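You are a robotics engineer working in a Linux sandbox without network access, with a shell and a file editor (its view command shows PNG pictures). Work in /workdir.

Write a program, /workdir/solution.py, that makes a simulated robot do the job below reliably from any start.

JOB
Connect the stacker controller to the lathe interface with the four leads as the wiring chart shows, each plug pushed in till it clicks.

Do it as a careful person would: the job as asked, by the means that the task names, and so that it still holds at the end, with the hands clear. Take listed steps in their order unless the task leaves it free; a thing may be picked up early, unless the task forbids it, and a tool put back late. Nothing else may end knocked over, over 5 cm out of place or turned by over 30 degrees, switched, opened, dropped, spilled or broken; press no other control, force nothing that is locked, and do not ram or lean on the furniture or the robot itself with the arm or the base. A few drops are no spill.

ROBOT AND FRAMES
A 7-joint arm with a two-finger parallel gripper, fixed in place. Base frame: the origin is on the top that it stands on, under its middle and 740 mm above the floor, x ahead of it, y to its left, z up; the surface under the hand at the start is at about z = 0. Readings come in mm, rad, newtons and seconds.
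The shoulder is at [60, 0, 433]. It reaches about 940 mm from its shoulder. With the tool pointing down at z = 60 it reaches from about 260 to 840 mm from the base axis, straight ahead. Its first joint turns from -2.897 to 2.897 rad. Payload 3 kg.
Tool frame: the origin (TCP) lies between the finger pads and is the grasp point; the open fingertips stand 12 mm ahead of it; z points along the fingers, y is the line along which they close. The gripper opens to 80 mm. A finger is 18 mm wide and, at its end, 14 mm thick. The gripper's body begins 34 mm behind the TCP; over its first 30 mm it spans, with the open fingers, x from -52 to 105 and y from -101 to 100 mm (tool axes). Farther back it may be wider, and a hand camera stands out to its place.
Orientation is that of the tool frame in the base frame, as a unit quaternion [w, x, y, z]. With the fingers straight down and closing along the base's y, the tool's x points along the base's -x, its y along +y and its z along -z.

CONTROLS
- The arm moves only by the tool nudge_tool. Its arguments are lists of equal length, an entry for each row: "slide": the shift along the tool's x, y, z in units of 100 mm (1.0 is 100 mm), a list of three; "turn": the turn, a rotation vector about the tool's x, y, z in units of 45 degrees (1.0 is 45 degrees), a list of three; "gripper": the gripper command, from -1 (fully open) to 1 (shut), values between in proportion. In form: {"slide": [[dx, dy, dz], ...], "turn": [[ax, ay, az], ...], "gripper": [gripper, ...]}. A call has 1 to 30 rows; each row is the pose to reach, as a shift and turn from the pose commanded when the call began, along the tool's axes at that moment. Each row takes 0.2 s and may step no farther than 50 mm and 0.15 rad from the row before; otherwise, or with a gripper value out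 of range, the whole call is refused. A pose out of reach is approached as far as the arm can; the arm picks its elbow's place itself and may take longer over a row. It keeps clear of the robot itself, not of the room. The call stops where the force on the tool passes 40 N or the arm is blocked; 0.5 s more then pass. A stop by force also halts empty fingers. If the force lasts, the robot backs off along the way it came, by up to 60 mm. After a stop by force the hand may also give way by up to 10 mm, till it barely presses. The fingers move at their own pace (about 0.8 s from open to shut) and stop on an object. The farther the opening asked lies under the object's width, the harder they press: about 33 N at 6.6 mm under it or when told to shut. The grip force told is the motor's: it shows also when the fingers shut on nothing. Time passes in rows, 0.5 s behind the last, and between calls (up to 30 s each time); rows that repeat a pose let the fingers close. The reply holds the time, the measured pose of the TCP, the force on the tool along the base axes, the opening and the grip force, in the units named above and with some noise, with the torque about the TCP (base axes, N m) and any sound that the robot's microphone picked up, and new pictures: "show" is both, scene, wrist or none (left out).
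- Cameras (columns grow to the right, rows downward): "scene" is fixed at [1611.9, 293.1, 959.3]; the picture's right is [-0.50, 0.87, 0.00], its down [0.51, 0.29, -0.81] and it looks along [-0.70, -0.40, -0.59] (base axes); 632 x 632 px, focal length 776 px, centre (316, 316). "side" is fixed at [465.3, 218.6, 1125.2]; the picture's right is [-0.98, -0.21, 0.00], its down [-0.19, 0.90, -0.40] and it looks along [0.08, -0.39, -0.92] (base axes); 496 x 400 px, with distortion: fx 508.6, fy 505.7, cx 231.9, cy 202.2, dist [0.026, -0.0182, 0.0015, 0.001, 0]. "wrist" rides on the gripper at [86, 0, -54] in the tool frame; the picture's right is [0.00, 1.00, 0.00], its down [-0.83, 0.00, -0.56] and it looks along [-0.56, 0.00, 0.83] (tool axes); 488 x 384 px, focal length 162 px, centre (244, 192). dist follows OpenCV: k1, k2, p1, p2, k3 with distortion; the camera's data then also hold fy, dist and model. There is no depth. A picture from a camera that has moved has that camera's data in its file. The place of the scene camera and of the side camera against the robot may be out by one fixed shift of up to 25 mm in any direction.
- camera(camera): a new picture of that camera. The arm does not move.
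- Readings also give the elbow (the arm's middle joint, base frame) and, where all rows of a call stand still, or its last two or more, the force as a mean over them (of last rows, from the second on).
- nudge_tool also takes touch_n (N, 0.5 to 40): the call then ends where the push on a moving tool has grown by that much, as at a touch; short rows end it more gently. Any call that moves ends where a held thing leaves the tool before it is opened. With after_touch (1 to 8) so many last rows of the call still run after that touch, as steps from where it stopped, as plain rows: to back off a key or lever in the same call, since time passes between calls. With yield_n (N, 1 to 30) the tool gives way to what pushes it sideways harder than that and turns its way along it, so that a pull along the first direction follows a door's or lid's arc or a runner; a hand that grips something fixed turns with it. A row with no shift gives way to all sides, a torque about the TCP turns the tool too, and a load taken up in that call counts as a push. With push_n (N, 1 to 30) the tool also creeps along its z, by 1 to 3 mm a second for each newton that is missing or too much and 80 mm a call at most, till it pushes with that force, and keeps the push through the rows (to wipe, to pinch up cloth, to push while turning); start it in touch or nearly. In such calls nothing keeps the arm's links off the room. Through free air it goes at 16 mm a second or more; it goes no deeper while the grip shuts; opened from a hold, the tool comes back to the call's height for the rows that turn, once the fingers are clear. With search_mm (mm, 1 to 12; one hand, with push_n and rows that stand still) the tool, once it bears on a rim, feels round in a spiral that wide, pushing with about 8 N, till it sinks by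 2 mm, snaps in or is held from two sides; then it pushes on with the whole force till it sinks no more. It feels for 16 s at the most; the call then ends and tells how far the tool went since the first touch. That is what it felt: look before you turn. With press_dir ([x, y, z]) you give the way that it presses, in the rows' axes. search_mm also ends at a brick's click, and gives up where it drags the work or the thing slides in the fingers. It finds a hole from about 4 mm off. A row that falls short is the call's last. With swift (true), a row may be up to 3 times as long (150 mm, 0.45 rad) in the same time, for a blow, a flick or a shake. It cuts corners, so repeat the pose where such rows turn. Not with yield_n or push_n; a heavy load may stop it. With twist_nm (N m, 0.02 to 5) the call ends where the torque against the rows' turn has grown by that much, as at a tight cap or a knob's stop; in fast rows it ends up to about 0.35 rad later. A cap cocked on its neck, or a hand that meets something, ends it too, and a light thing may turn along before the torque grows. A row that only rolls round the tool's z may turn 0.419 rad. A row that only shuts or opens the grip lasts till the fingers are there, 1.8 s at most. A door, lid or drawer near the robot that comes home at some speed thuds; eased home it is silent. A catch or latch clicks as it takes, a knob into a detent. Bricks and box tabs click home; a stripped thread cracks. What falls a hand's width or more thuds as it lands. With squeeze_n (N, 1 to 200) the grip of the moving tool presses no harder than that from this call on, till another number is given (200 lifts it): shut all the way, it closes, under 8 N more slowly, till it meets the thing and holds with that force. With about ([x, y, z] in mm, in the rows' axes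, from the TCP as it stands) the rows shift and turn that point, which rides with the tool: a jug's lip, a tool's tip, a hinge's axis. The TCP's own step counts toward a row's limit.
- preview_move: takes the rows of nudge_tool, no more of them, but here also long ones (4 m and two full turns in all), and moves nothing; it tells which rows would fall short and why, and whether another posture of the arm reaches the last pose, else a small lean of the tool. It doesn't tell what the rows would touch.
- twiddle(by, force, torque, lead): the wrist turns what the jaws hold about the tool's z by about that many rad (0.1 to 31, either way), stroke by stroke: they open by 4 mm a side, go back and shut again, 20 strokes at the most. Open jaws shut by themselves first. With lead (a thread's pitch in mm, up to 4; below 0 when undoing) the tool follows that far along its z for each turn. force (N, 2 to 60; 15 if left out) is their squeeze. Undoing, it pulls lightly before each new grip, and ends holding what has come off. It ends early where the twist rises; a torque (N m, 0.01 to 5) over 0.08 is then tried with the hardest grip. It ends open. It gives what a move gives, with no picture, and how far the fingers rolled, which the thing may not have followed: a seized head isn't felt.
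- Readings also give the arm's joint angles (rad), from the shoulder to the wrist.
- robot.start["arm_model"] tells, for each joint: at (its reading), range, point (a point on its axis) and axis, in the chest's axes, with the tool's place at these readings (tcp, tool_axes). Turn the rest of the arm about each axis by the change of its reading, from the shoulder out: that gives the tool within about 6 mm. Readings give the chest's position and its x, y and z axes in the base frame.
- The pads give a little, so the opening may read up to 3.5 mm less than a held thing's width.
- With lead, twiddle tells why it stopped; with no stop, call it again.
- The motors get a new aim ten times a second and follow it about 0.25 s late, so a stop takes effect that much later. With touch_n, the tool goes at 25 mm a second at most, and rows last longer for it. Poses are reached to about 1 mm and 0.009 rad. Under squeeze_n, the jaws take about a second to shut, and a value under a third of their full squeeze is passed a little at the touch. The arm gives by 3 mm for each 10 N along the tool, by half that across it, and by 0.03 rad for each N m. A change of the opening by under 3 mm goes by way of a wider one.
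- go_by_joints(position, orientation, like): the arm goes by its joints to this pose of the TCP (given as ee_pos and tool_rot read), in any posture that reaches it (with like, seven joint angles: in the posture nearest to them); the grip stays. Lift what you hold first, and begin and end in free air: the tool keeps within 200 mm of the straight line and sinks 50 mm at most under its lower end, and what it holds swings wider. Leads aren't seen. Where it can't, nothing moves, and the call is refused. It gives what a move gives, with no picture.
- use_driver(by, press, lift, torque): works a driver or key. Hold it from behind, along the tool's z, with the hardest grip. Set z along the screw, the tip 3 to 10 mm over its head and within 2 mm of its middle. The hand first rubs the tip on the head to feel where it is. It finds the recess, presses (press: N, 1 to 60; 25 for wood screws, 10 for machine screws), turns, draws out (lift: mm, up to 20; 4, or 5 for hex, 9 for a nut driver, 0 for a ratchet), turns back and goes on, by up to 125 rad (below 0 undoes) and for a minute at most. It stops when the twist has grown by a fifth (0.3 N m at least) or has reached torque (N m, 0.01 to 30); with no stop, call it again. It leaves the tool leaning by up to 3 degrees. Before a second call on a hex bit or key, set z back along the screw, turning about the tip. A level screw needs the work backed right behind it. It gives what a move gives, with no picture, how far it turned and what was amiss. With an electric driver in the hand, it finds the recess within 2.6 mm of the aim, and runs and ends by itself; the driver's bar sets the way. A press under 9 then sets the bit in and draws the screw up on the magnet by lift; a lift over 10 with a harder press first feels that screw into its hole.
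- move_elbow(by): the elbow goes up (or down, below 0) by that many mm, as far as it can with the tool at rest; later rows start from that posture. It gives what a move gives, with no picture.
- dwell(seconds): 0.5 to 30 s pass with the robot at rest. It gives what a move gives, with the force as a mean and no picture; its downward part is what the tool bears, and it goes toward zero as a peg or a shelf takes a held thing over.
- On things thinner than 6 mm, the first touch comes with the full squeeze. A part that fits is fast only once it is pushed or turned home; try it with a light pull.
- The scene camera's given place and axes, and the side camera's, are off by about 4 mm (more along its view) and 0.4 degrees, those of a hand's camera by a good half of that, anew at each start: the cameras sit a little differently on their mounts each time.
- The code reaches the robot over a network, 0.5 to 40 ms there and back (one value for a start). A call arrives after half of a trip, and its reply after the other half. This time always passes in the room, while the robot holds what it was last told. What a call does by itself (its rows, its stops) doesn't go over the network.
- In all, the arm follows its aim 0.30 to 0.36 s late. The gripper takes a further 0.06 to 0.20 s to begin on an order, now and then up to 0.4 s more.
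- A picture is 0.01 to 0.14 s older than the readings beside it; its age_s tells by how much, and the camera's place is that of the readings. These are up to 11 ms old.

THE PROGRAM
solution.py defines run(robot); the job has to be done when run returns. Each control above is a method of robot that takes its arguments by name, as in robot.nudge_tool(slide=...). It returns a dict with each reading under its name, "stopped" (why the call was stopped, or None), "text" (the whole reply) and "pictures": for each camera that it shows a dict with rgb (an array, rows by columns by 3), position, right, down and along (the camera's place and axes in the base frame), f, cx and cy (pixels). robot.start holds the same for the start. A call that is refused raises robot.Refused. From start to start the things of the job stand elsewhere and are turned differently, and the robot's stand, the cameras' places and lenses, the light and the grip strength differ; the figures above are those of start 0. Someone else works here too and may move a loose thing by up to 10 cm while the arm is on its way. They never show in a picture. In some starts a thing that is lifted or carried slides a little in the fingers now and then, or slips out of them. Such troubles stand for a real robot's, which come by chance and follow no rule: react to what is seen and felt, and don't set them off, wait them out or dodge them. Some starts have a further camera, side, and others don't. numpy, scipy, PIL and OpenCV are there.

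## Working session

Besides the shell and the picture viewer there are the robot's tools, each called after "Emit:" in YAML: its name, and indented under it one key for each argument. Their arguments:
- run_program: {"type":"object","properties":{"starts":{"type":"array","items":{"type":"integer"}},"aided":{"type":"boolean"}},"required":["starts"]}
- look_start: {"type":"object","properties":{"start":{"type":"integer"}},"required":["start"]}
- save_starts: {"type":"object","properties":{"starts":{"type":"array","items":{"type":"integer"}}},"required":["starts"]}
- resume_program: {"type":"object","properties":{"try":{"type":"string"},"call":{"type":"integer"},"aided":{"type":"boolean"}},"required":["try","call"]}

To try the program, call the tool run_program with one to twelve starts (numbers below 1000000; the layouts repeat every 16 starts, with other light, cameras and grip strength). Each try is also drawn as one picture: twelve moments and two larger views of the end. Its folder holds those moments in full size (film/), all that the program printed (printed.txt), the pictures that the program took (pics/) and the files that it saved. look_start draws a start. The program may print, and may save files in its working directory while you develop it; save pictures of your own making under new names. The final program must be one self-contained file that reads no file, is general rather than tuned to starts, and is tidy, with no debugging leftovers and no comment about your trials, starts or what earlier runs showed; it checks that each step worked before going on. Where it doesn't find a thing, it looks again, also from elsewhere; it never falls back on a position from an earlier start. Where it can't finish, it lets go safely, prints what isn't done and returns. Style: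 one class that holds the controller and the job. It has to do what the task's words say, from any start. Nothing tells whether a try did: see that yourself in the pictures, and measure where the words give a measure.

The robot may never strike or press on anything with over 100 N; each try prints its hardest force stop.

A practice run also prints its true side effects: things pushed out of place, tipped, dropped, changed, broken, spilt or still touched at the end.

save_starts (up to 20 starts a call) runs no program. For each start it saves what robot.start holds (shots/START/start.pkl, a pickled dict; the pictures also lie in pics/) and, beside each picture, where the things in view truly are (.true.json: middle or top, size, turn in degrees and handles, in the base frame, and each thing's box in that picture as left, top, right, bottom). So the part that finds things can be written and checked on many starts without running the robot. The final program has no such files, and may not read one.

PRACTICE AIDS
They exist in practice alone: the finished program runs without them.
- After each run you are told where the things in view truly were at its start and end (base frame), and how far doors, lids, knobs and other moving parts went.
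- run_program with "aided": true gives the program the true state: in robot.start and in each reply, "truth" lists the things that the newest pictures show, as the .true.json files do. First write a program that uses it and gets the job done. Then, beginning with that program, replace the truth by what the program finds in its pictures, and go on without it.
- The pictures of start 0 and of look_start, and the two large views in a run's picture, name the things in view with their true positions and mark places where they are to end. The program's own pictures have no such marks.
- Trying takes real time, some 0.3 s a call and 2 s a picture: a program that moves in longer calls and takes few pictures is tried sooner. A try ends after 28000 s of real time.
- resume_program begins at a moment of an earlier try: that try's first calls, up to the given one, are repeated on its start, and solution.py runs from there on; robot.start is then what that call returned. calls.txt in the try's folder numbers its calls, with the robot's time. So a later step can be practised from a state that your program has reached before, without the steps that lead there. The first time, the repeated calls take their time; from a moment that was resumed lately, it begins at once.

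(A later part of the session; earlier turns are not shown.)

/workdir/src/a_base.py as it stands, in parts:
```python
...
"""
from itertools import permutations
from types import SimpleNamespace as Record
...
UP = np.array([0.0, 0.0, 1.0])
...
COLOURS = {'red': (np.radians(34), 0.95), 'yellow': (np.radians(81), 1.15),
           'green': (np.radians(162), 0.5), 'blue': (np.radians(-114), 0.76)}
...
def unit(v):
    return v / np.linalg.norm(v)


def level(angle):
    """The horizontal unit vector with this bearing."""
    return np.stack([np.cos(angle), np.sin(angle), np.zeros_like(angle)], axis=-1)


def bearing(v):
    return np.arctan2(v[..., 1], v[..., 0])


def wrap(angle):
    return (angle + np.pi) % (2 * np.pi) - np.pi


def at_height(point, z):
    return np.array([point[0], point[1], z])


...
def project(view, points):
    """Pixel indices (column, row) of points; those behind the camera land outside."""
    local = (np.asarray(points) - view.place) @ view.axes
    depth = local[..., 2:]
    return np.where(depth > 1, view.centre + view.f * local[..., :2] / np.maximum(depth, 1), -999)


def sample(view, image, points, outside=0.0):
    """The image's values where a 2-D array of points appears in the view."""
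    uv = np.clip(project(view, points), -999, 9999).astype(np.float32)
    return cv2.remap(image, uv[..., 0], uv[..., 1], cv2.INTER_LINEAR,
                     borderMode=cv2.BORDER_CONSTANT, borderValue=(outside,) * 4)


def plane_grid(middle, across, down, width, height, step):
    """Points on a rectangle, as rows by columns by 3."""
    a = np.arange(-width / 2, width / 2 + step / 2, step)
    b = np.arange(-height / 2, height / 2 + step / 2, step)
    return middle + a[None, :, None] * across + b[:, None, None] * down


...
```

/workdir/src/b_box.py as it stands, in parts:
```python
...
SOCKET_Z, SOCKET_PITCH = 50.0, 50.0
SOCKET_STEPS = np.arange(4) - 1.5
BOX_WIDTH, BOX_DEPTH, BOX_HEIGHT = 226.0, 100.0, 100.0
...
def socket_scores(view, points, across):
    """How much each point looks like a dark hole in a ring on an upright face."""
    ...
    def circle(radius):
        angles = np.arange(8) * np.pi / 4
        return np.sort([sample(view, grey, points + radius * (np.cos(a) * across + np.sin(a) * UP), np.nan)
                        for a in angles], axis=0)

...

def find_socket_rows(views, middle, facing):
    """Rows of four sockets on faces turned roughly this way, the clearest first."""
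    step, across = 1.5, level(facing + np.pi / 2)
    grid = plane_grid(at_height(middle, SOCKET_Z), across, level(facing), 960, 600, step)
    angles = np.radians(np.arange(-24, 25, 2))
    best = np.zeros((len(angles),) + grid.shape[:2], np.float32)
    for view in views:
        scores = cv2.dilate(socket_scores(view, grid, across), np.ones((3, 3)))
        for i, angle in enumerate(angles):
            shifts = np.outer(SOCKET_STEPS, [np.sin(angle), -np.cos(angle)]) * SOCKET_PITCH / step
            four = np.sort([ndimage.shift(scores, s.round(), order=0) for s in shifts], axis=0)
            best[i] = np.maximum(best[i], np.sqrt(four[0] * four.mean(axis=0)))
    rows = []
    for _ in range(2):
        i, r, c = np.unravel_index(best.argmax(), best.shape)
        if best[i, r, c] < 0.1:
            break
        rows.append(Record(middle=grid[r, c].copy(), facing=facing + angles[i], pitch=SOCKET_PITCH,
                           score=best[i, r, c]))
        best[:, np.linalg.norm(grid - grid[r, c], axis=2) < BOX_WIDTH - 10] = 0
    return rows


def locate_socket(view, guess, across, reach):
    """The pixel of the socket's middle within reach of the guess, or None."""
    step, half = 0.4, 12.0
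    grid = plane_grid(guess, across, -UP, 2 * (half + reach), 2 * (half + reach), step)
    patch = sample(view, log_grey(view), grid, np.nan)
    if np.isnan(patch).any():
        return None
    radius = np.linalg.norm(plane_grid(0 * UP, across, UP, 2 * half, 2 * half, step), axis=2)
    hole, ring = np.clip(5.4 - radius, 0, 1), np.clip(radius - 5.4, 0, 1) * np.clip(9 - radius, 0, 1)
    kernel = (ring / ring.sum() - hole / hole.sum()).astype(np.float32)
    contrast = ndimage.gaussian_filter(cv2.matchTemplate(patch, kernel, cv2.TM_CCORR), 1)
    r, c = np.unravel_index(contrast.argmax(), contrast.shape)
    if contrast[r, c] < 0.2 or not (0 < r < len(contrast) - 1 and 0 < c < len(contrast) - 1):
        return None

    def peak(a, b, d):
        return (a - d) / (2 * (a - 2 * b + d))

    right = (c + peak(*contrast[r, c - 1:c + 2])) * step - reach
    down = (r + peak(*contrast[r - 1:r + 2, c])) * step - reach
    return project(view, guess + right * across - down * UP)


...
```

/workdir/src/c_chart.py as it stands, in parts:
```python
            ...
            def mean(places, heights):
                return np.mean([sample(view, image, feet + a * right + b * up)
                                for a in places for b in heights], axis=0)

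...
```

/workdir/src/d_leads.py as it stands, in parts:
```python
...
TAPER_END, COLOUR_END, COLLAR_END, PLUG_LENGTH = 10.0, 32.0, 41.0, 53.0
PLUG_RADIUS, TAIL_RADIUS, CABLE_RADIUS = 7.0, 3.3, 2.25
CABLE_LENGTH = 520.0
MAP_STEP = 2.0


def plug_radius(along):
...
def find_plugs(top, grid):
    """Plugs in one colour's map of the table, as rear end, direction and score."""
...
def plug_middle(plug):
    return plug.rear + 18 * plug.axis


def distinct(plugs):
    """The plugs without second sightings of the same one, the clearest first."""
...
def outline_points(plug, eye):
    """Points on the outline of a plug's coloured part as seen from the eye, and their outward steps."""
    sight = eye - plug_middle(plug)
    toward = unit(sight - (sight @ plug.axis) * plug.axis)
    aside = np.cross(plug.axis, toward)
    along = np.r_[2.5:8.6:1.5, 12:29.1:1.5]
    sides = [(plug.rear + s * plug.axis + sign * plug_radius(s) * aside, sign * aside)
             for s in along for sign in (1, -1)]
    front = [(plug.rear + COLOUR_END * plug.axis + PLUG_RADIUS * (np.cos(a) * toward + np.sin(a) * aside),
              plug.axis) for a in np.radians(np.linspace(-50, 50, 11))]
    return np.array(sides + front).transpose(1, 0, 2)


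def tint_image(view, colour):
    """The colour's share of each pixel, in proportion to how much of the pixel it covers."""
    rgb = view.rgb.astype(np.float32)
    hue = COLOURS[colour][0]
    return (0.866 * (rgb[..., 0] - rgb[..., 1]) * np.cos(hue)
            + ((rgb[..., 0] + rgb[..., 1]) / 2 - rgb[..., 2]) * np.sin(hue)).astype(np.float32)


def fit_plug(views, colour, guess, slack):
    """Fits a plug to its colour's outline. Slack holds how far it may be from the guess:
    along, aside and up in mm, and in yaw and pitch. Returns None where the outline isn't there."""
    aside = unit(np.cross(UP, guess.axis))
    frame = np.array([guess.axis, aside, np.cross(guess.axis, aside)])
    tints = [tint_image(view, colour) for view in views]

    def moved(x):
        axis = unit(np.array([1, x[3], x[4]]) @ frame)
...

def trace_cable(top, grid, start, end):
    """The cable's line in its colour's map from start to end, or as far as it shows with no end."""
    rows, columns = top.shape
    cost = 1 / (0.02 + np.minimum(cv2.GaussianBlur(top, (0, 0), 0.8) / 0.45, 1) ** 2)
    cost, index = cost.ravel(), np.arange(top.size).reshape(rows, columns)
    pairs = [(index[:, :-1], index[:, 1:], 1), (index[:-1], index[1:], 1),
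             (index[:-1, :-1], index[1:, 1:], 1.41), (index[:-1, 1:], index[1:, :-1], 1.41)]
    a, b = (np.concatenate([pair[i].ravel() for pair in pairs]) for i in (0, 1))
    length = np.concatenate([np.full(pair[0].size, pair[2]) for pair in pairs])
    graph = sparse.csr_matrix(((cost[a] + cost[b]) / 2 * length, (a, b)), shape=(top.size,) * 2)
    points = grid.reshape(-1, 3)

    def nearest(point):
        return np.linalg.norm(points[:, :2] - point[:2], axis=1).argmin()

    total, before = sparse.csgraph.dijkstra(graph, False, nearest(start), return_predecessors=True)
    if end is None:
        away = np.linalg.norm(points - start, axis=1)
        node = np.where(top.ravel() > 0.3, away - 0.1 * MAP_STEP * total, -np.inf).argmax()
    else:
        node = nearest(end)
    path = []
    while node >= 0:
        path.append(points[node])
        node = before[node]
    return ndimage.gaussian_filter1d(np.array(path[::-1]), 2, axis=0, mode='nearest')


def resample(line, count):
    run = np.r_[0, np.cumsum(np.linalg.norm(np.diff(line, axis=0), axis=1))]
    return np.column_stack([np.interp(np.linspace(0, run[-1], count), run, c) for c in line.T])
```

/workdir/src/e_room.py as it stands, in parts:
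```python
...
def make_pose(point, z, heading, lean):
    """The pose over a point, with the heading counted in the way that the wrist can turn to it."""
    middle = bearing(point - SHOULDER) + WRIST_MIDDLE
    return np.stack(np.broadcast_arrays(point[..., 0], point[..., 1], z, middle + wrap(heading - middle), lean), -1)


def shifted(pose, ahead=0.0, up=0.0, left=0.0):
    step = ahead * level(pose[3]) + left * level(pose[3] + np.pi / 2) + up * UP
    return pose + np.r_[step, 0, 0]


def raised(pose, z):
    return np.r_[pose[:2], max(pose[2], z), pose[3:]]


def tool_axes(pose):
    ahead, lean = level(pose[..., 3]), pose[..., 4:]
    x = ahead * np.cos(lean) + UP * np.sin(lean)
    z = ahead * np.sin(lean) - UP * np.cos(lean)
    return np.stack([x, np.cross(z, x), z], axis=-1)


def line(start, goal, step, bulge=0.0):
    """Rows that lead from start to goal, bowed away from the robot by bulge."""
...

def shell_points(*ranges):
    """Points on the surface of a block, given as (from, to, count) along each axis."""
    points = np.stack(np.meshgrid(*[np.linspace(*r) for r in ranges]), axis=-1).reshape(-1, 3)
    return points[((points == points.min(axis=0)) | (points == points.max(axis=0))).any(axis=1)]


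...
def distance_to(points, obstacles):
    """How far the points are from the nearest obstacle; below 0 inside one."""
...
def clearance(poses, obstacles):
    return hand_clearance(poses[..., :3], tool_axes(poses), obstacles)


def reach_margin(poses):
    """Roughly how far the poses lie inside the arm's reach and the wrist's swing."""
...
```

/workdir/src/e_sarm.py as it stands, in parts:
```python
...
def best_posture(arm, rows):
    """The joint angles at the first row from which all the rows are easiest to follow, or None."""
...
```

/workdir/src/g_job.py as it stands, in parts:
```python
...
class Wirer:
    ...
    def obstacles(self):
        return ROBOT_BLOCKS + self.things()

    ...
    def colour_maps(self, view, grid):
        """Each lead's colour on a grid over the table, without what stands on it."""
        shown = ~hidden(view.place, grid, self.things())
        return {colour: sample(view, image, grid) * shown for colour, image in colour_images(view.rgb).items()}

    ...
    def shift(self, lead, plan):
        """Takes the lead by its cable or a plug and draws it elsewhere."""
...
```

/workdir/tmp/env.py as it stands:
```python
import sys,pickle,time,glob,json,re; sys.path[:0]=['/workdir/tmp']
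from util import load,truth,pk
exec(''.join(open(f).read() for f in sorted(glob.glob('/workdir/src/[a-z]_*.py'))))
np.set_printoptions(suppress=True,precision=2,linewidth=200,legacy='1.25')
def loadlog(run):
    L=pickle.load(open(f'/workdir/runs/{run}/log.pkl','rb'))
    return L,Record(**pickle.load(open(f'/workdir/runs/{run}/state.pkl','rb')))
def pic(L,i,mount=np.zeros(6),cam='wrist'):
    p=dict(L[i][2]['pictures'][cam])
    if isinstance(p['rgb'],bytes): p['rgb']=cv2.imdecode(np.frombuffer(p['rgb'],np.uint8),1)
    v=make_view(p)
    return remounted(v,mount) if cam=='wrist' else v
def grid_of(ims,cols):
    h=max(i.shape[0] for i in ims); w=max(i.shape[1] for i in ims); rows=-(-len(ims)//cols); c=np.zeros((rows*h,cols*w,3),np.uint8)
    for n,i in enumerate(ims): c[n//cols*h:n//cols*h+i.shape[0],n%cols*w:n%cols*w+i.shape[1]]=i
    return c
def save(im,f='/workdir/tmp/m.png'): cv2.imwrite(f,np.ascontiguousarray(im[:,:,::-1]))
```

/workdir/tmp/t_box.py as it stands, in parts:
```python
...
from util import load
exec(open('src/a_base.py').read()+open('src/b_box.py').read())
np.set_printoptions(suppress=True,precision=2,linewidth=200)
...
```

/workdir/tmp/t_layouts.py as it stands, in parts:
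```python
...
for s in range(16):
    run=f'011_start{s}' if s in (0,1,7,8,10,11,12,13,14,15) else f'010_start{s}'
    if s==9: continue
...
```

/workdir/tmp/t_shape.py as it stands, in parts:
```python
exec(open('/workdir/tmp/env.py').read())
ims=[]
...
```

View /workdir/tmp/m.png

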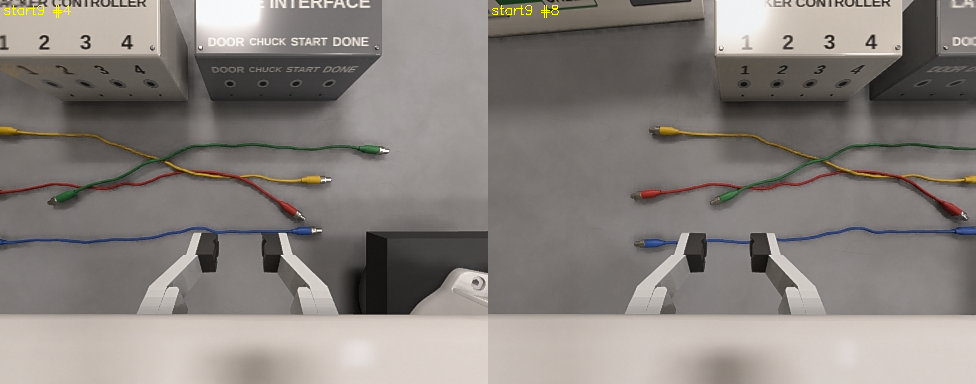

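```bash
cd /workdir && cp -r src tmp/src_v1 && python3 - <<'E'
import re
p='src/b_box.py'; s=open(p).read()
a=s.index('def find_socket_rows'); b=s.index('def locate_socket')
s=s[:a]+'''def find_socket_rows(views, middle, facing):
    """Two rows of four sockets, side by side on faces turned roughly this way, or none."""
    step, across = 1.5, level(facing + np.pi / 2)
    grid = plane_grid(at_height(middle, SOCKET_Z), across, level(facing), 960, 600, step)
    angles = np.radians(np.arange(-24, 25, 2))
    best = np.zeros((len(angles),) + grid.shape[:2], np.float32)
    for view in views:
        scores = cv2.dilate(socket_scores(view, grid, across), np.ones((3, 3)))
        for i, angle in enumerate(angles):
            shifts = np.outer(SOCKET_STEPS, [np.sin(angle), -np.cos(angle)]) * SOCKET_PITCH / step
            four = np.sort([ndimage.shift(scores, s.round(), order=0) for s in shifts], axis=0)
            best[i] = np.maximum(best[i], np.sqrt(four[0] * four.mean(axis=0)))
    rows = []
    while best.max() > 0.16 and len(rows) < 12:
        i, r, c = np.unravel_index(best.argmax(), best.shape)
        rows.append(Record(middle=grid[r, c].copy(), facing=facing + angles[i], pitch=SOCKET_PITCH,
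                           score=best[i, r, c]))
        best[:, np.linalg.norm(grid - grid[r, c], axis=2) < 25] = 0

    def merit(pair):
        between = pair[1].middle - pair[0].middle
        askew = max(abs(unit(between) @ level(row.facing)) for row in pair)
        if askew > 0.17 or not BOX_WIDTH < np.linalg.norm(between) < 2 * BOX_WIDTH:
            return 0
        return pair[0].score + pair[1].score - askew + sum(row.middle - middle for row in pair) @ level(facing) / 1000

    return list(max((pair for pair in combinations(rows, 2) if merit(pair)), key=merit, default=()))


'''+s[b:]
open(p,'w').write(s)
p='src/a_base.py'; s=open(p).read()
s=s.replace('from itertools import permutations','from itertools import combinations, permutations')
open(p,'w').write(s)

p='src/d_leads.py'; s=open(p).read()
a=s.index('def fit_plug'); b=s.index('def trace_cable')
s=s[:a]+'''def fit_plug(view, colour, guess, slack):
    """Fits a plug to its colour's outline, in the plane of the guess. Slack holds how far it may be
    from the guess: along and aside in mm, and in yaw. Returns None where the outline isn't there."""
    frame = np.array([guess.axis, unit(np.cross(UP, guess.axis))])
    tint = tint_image(view, colour)

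    def moved(x):
        axis = unit(np.array([1, x[2]]) @ frame)
        return Record(rear=plug_middle(guess) + x[:2] @ frame - 18 * axis, axis=axis)

    def edges(plug, reach):
        points, steps = outline_points(plug, view.place)
        offsets = np.arange(-reach, reach + 0.01, 0.1)
        profile = sample(view, tint, points[:, None] + offsets[:, None] * steps[:, None])
        fall = -ndimage.gaussian_filter1d(profile, 5, axis=1, order=1, mode='nearest')
        index = fall.argmax(axis=1)
        good = (fall.max(axis=1) > max(0.25 * np.median(fall.max(axis=1)), 0.2)) & (abs(offsets[index]) < reach - 0.5)
        normals = project(view, points + steps) - project(view, points)
        return (project(view, points + offsets[index, None] * steps),
                normals / np.linalg.norm(normals, axis=1, keepdims=True) * good[:, None])

    def misses(x):
        return ((project(view, outline_points(moved(x), view.place)[0]) - pixels) * normals).sum(axis=1) / 0.5

    x = np.zeros(3)
    for reach in (7.0, 4.0, 2.5):
        pixels, normals = edges(moved(x), reach)
        x = least_squares(lambda x: np.r_[np.arcsinh(misses(x)), x / slack], x, x_scale=slack).x
    agrees = (np.abs(misses(x)) < 2.5) & normals.any(axis=1)
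    return moved(x) if min(agrees[:-FRONT_POINTS].mean(), agrees[-FRONT_POINTS:].mean()) > 0.45 else None


'''+s[b:]
s=s.replace("np.linspace(-50, 50, 11))]","np.linspace(-50, 50, FRONT_POINTS))]").replace("MAP_STEP = 2.0\n","MAP_STEP = 2.0\nFRONT_POINTS = 11\n")
open(p,'w').write(s)
E
cat > src/f_plan.py <<'E'


# ---------------------------------------------------------------- planning
# A plan holds a grasp, the stops that the hand then passes, a cost, and the port if it ends at one.

LEANS = np.radians([22, 34])
GRIP_AT = 20.0
JAW_WIDTH = 24.0
STAGE_GAP = 35.0
LINK = 20.0
STIFF_PART = 70.0
ZONE_ALONG, ZONE_OUT = 430.0, 420.0
SHIFT_COST = 90.0
FINGER_PRINT = np.array([(ahead, left) for ahead in (-8, 3, 14) for left in np.linspace(-26, 26, 9)])
NOSE_PRINT = np.array([(ahead, left) for ahead in (22, 31) for left in (-4, 4)])


def table_grasp(point, heading, lean):
    """The pose over a point with the fingertips just above the table."""
    return make_pose(point, 12 * np.cos(lean) + 9 * np.abs(np.sin(lean)) + 1, heading, lean)


def plug_grasp(plug, lean):
    return table_grasp(plug.rear + GRIP_AT * plug.axis, bearing(plug.axis), lean)


def stage_pose(port, lean):
    """The pose that holds a plug a little before its socket."""
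    place = port.hole + (STAGE_GAP + PLUG_LENGTH - GRIP_AT) * level(port.facing)
    return make_pose(place, SOCKET_Z + 9, port.facing + np.pi, lean)


def pose_for_plug(held, tip, axis):
    """The pose that brings the tip of the plug in the hand to a point, level and along the axis."""
    pose = make_pose(tip, 0, bearing(axis) + np.arcsin(held.axis[1]), np.arctan2(held.axis[2], held.axis[0]))
    pose[:3] = tip - tool_axes(pose) @ (held.rear + PLUG_LENGTH * held.axis)
    return pose


def room_for(poses, obstacles):
    return np.minimum(clearance(poses, obstacles) - 6, reach_margin(poses))


def other_leads(tops, grid, colour):
    """The points that the other leads cover in the maps, for looking up."""
    covered = np.max([top for name, top in tops.items() if name != colour], axis=0) > 0.4
    return cKDTree(grid[covered][:, :2])


def gap_to(others, poses, outline):
    """How far the outline under the hand stays from the points of other leads."""
    ahead, left = level(poses[..., None, 3]), level(poses[..., None, 3] + np.pi / 2)
    points = poses[..., None, :3] + outline[:, :1] * ahead + outline[:, 1:] * left
    return others.query(points[..., :2], distance_upper_bound=60)[0].min(axis=-1).clip(max=60) - 3


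def plug_gap(others, poses):
    return gap_to(others, poses, np.vstack([FINGER_PRINT, NOSE_PRINT]))


def free_ends(top, grid, plugs, seated):
    """A lead's free ends, each with the cable's line from there on, whether its plug was recognised or not."""
    tips = [at_height(port.hole + 60 * level(port.facing), PLUG_RADIUS) for port in seated] + [p.rear for p in plugs]
    if not tips:
        tips.append(trace_cable(top, grid, grid.reshape(-1, 3)[cv2.GaussianBlur(top, (0, 0), 2).argmax()], None)[-1])
    cable = resample(trace_cable(top, grid, tips[0], tips[1] if len(tips) > 1 else None), LINK)
    if len(cable) < 4:
        return []
    ends = [Record(rear=line[0], axis=unit(line[0] - line[2]), cable=line, seen=False) for line in (cable, cable[::-1])]
    for end, plug in zip(ends[len(seated):], plugs):
        end.rear, end.axis, end.seen = plug.rear, plug.axis, True
    return ends[len(seated):]


def outside_zone(points, bench):
    offsets = points[..., :3] - bench.middle
    return np.max([np.abs(offsets @ bench.along) - ZONE_ALONG, offsets @ bench.out - ZONE_OUT, -offsets @ bench.out], axis=0)


def awkwardness(plugs, doubt, lead, bench, obstacles):
    """How hard it is to pick up plugs that lie like these, give or take the doubt."""
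    grasps = plug_grasp(plugs, LEANS[0])
    room, gap = room_for(grasps, obstacles), plug_gap(lead.others, grasps)
    return (1.5 * np.clip(doubt - room, 0, 150) + 60 * (room < 0) + np.maximum(doubt / 2 - gap, 0) + 25 * (gap < 1)
            + 3 * np.maximum(outside_zone(plugs.rear, bench), 0))


def leash(z):
    """How far from under the hand's stiff end of a lead its other plug can lie."""
    length = CABLE_LENGTH + GRIP_AT - STIFF_PART
    return np.maximum(np.sqrt(np.maximum(length ** 2 - z ** 2, 0)) - 0.15 * z, 20)


def towed(plug, ways):
    """Where a plug comes to lie when the lead's other plug is carried along each of the ways."""
    rear = np.tile(plug.rear, (len(ways), 1))
    nose = rear + PLUG_LENGTH * plug.axis
    for hand in np.moveaxis(ways, 1, 0):
        anchor = hand[:, :3] - STIFF_PART * level(hand[:, 3])
        anchor[:, 2] = rear[:, 2]
        away = np.linalg.norm(rear - anchor, axis=1)
        rear = anchor + (rear - anchor) * np.minimum(leash(hand[:, 2]) / away, 1)[:, None]
        nose = rear + PLUG_LENGTH * level(bearing(nose - rear))
    return Record(rear=rear, axis=(nose - rear) / PLUG_LENGTH)


def fan(distances):
    """Level steps of these lengths in all directions, and no step."""
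    return np.vstack([0 * UP] + [d * level(np.radians(np.arange(0, 360, 22.5))) for d in distances])


def plan_connections(lead, end, bench, obstacles):
    """Ways to carry this end's plug to its socket that leave the other plug where it can be picked up."""
    grasps = [plug_grasp(end, lean) for lean in LEANS]
    grasps = [grasp for grasp in grasps if end.seen and room_for(grasp, obstacles) > 0 and plug_gap(lead.others, grasp) > 0]
    other = next((other for other in lead.ends if other is not end), None)
    port = max(lead.ports, key=lambda port: port.hole @ (end.rear - end.cable[-1]))
    plans = []
    for grasp in grasps:
        stage = stage_pose(port, grasp[4])
        lift, over = shifted(grasp, up=45), shifted(stage, ahead=-25, up=60)
        stops = [[lift] + [raised(lift + share * (over - lift), z) for share in (0.15, 0.6)] + [over, stage] for z in (120, 190)]
        for z in (260, 340, 400) if other else ():
            peel = raised(grasp + np.r_[0.75 * (leash(0) - leash(z)) * unit(other.rear - end.rear), 0, 0], z)
            stops += [[lift, peel, peel + np.r_[step, 0, 0], over, stage] for step in fan((70, 140, 220, 300, 400))]
        stops = np.array(stops)
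        shares = np.linspace(0, 1, 9)[1:, None]
        ways = (stops[:, :-1, None] * (1 - shares) + stops[:, 1:, None] * shares).reshape(len(stops), -1, 5)
        cost = 0.03 * np.linalg.norm(np.diff(stops[..., :3], axis=1), axis=2).sum(axis=1) + 40 * (grasp[4] - LEANS[0])
        cost += np.maximum(15 - room_for(grasp, obstacles), 0) + 2 * np.maximum(6 - plug_gap(lead.others, grasp), 0)
        if other:
            plugs = towed(other, ways)
            doubt = np.minimum(8 + 0.5 * np.linalg.norm(plugs.rear - other.rear, axis=1), 60)
            cost += awkwardness(plugs, doubt, lead, bench, obstacles) + 40 * (not other.seen) * (doubt < 30)
            cost += 0.15 * np.maximum(350 - np.linalg.norm(plugs.rear - port.hole, axis=1), 0)
        usable = (reach_margin(ways).min(axis=1) > 0) & (outside_zone(stops[:, 2], bench) < 50)
        best = [i for i in np.argsort(cost) if usable[i]][:30]
        best = [i for i in best if clearance(ways[i], obstacles).min() > 3]
        plans += [Record(lead=lead, plug=end, port=port, grasp=grasp, stops=stops[i], cost=cost[i]) for i in best[:9:2]]
    return plans


def plan_shifts(lead, end, bench, obstacles):
    """Ways to take the lead at or near this end and lay the end where its plug can be picked up."""
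    cable, plans = end.cable, []
    steps, turns = np.repeat(fan((40, 75, 110, 150)), 5, axis=0), np.tile(np.radians([-50, -25, 0, 25, 50]), 65)
    for index in [0] * end.seen + list(range(2, min(14, len(cable) - 4))):
        point, heading = cable[index], bearing(cable[index - 1] - cable[index + 1])
        if index == 0:
            point, heading = end.rear + GRIP_AT * end.axis, bearing(end.axis)
        grasps = np.array([table_grasp(point, heading + turn, lean) for lean in (0.0, *LEANS) for turn in (0, np.pi)])
        room = room_for(grasps, obstacles)
        ease = np.minimum(room, 25) + 2 * np.minimum(gap_to(lead.others, grasps, FINGER_PRINT), 6) - 10 * grasps[:, 4]
        usable = (room > 0) & (gap_to(lead.others, grasps, FINGER_PRINT) > 0)
        for k in [k for k in np.argsort(-ease) if usable[k]][:2]:
            goals = grasps[k] + np.c_[steps, turns, 0 * turns]
            plugs = Record(rear=point + steps + Rotation.from_euler('z', turns).apply(end.rear - point),
                           axis=level(bearing(end.axis) + turns))
            inward = cable[min(index + 12, len(cable) - 1)]
            bend = wrap(bearing(point + steps - inward) - bearing(point - inward) - turns)
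            sideways = np.abs(steps @ level(heading + np.pi / 2)) + index * LINK * np.abs(turns)
            cost = SHIFT_COST - ease[k] + awkwardness(plugs, 30 + 2 * index, lead, bench, obstacles) + 2 * index
            cost += 0.12 * np.linalg.norm(steps, axis=1) + 30 * bend ** 2 + 0.5 * sideways * (index / 10) ** 2
            cost += np.maximum(4 - gap_to(lead.others, goals, FINGER_PRINT), 0)
            cost[(room_for(goals, obstacles) < 10) | (np.linalg.norm(plugs.rear - end.rear, axis=1) < 35)] = np.inf
            if len(lead.ends) == 1:
                cost[np.linalg.norm(point + steps - cable[-1], axis=1) > CABLE_LENGTH - index * LINK - 50] = np.inf
            if np.isfinite(cost.min()):
                goal = goals[cost.argmin()]
                stops = np.array([shifted(grasps[k], up=45), shifted(goal, up=45), shifted(goal, up=15)])
                plans.append(Record(lead=lead, plug=end, port=None, grasp=grasps[k], stops=stops, cost=cost.min()))
    return plans


def plan_for(lead, bench, obstacles):
    """The ways to go on with a lead. Half connected leads and those close before the sockets cost less."""
    plans = [plan for end in lead.ends for plan in plan_connections(lead, end, bench, obstacles)]
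    if min((plan.cost for plan in plans), default=np.inf) > SHIFT_COST or lead.troubled:
        ready = [plan.plug for plan in plans if not lead.troubled]
        plans += [plan for end in lead.ends if not any(end is plug for plug in ready)
                  for plan in plan_shifts(lead, end, bench, obstacles)]
    for plan in plans:
        offsets = plan.plug.cable - bench.middle
        nearness = np.maximum(offsets @ bench.out, np.abs(offsets @ bench.along) - BOX_WIDTH)
        plan.cost += 1.5 * min(np.quantile(nearness, 0.25), 150) if len(lead.ends) == 2 else 0
    return plans
E
python3 - <<'E'
p='/workdir/src/d_leads.py'; s=open(p).read()
a=s.index('def resample')
s=s[:a]+'''def resample(line, step):
    run = np.r_[0, np.cumsum(np.linalg.norm(np.diff(line, axis=0), axis=1))]
    return np.column_stack([np.interp(np.linspace(0, run[-1], round(run[-1] / step) + 1), run, c) for c in line.T])
'''
open(p,'w').write(s)
p='/workdir/src/e_room.py'; s=open(p).read()
s=s.replace('''def shell_points(''','''def through(start, stops, step):
    """Rows that lead from start through all the stops."""
    return np.vstack([line(a, b, step) for a, b in zip([start, *stops], stops)])


def shell_points(''')
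open(p,'w').write(s)
E
cat > tmp/t_plan.py <<'E'
exec(open('/workdir/tmp/env.py').read())
ims=[]
for s in map(int,sys.argv[1:]):
    run=f'011_start{s}' if s in (0,1,7,8,10,11,12,13,14,15) else f'010_start{s}'
    L,S=loadlog(run); b=S.bench; n=np.cross(UP,b.along); step=2.5
    w=Wirer.__new__(Wirer); w.__dict__.update(vars(S)); obs=w.obstacles()
    grid=plane_grid(b.middle+190*b.out+5*UP-30*b.along,b.along,-n,1100,580,step)
    px=lambda q:(int(((np.r_[q[:2],0]-grid[0,0])@b.along)/step),int(((np.r_[q[:2],0]-grid[0,0])@-n)/step))
    ids=[i for i,x in enumerate(L) if x[0]=='camera'][-2:]
    V=[pic(L,i,S.mount) for i in ids]; d=[np.linalg.norm(grid-v.place,axis=2) for v in V]
    im=np.where((d[0]<d[1])[...,None],sample(V[0],V[0].rgb,grid),sample(V[1],V[1].rgb,grid)).copy()
    im[distance_to(grid,obs)<0]=(90,70,70)
    g2=plane_grid(b.middle+200*b.out+7*UP,b.along,n,1300,680,MAP_STEP)
    maps=[w.colour_maps(v,g2) for v in V]; tops={c:np.max([m[c] for m in maps],axis=0) for c in COLOURS}
    t=time.time(); out=[]
    for c,col in zip(COLOURS,((255,80,80),(255,255,0),(0,255,0),(120,180,255))):
        plugs=[p for p in distinct([p for m in maps for p in find_plugs(m[c],g2)]) if p.score>.9][:2]
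        lead=Record(colour=c,ports=[p for p in S.ports if p.colour==c],others=other_leads(tops,g2,c),ends=free_ends(tops[c],g2,plugs,[]),troubled=False)
        plans=sorted(plan_for(lead,b,obs),key=lambda p:p.cost)
        for k,p in enumerate(plans[:8]):
            rows=through(shifted(p.grasp,up=40),[p.grasp,*p.stops],40)
            if best_posture(S.arm,rows) is not None: break
        else: out.append(f'{c[0]}:NONE({len(plans)})'); continue
        out.append(f'{c[0]}:{"C" if p.port else "S"}{p.cost:.0f}/z{p.stops[:,2].max():.0f}/l{np.degrees(p.grasp[4]):.0f}'+(f'#{k}' if k else ''))
        pts=[px(q) for q in [p.grasp,*p.stops]]
        cv2.polylines(im,[np.array(pts)],False,col,1); cv2.circle(im,pts[0],4,col,1)
        if p.port:
            o=[e for e in lead.ends if e is not p.plug][0]; q=towed(o,rows[None]); cv2.arrowedLine(im,px(q.rear[0]),px(q.rear[0]+53*q.axis[0]),col,2,tipLength=.3)
        else: cv2.arrowedLine(im,pts[-1],px(p.stops[-1,:3]+40*level(p.stops[-1,3])),(255,255,255),1,tipLength=.3)
    print(s,' '.join(out),'%.1fs'%(time.time()-t))
    cv2.putText(im,f'{s}',(3,14),0,.5,(255,255,0),1); ims.append(im)
save(grid_of(ims,3))
E
python3 tmp/t_plan.py 0 1 2 3 4 5 6 7 8 10 11 12 13 14 15
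```

```text
0 r:C148/z400/l22 y:C223/z120/l22 g:S288/z58/l0 b:C234/z120/l22 3.7s
1 r:C217/z260/l22 y:C161/z400/l22 g:C285/z260/l22#1 b:C239/z400/l22 2.6s
2 r:S147/z61/l34 y:C234/z120/l22 g:S297/z58/l0 b:S349/z61/l34 3.3s
3 r:C121/z340/l22 y:C119/z260/l22 g:C266/z260/l22 b:C240/z190/l22 1.6s
4 r:C163/z260/l22 y:C169/z400/l22 g:S344/z61/l34 b:C255/z260/l22 2.8s
5 r:C195/z340/l22#4 y:C261/z260/l34#7 g:C231/z120/l22 b:C238/z120/l22 2.3s
6 r:C228/z260/l22#4 y:C138/z120/l22 g:C270/z260/l22#2 b:C244/z260/l22 2.2s
7 r:C239/z120/l34 y:C171/z260/l22#4 g:S252/z58/l0 b:C236/z120/l22 2.4s
8 r:C107/z400/l22 y:NONE(0) g:C242/z260/l34#1 b:C244/z260/l22 1.6s
10 r:S211/z58/l0 y:C196/z120/l22 g:C250/z260/l22 b:C235/z120/l22 2.0s
11 r:C222/z400/l34 y:C158/z340/l22#1 g:C232/z120/l22 b:C236/z120/l22 2.1s
12 r:C295/z120/l22 y:C194/z120/l22 g:S319/z61/l34 b:C265/z260/l22#3 2.8s
13 r:C261/z120/l22 y:C182/z400/l22 g:C240/z120/l22 b:C255/z260/l22#5 2.1s
14 r:C242/z340/l22#2 y:C209/z340/l22#5 g:S290/z61/l34 b:C244/z260/l22 2.6s
15 r:C174/z340/l34#1 y:C104/z400/l22 g:NONE(10) b:C243/z340/l22 2.4s
```

View /workdir/tmp/m.png

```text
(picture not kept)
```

```bash
cd /workdir && ls -la src && grep -n "^def \|^class " src/f_plan.py src/d_leads.py && grep -n "    def " src/g_job.py | wc -l
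```

```text
total 84
drwxr-xr-x 2 agent agent  4096 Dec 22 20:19 .
drwxr-xr-x 9 agent agent  4096 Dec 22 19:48 ..
-rw-r--r-- 1 agent agent  4989 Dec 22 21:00 a_base.py
-rw-r--r-- 1 agent agent  5901 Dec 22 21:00 b_box.py
-rw-r--r-- 1 agent agent  4017 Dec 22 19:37 c_chart.py
-rw-r--r-- 1 agent agent  6963 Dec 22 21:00 d_leads.py
-rw-r--r-- 1 agent agent  4902 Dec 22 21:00 e_room.py
-rw-r--r-- 1 agent agent  3137 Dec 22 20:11 e_sarm.py
-rw-r--r-- 1 agent agent 10203 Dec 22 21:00 f_plan.py
-rw-r--r-- 1 agent agent 21300 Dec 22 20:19 g_job.py
src/f_plan.py:18:def table_grasp(point, heading, lean):
src/f_plan.py:23:def plug_grasp(plug, lean):
src/f_plan.py:27:def stage_pose(port, lean):
src/f_plan.py:33:def pose_for_plug(held, tip, axis):
src/f_plan.py:40:def room_for(poses, obstacles):
src/f_plan.py:44:def other_leads(tops, grid, colour):
src/f_plan.py:50:def gap_to(others, poses, outline):
src/f_plan.py:57:def plug_gap(others, poses):
src/f_plan.py:61:def free_ends(top, grid, plugs, seated):
src/f_plan.py:75:def outside_zone(points, bench):
src/f_plan.py:80:def awkwardness(plugs, doubt, lead, bench, obstacles):
src/f_plan.py:88:def leash(z):
src/f_plan.py:94:def towed(plug, ways):
src/f_plan.py:107:def fan(distances):
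src/f_plan.py:112:def plan_connections(lead, end, bench, obstacles):
src/f_plan.py:143:def plan_shifts(lead, end, bench, obstacles):
src/f_plan.py:175:def plan_for(lead, bench, obstacles):
src/d_leads.py:13:def plug_radius(along):
src/d_leads.py:17:def plug_template(angle):
src/d_leads.py:33:def find_plugs(top, grid):
src/d_leads.py:55:def plug_middle(plug):
src/d_leads.py:59:def distinct(plugs):
src/d_leads.py:68:def outline_points(plug, eye):
src/d_leads.py:81:def tint_image(view, colour):
src/d_leads.py:89:def fit_plug(view, colour, guess, slack):
src/d_leads.py:121:def trace_cable(top, grid, start, end):
src/d_leads.py:149:def resample(line, step):
39
```

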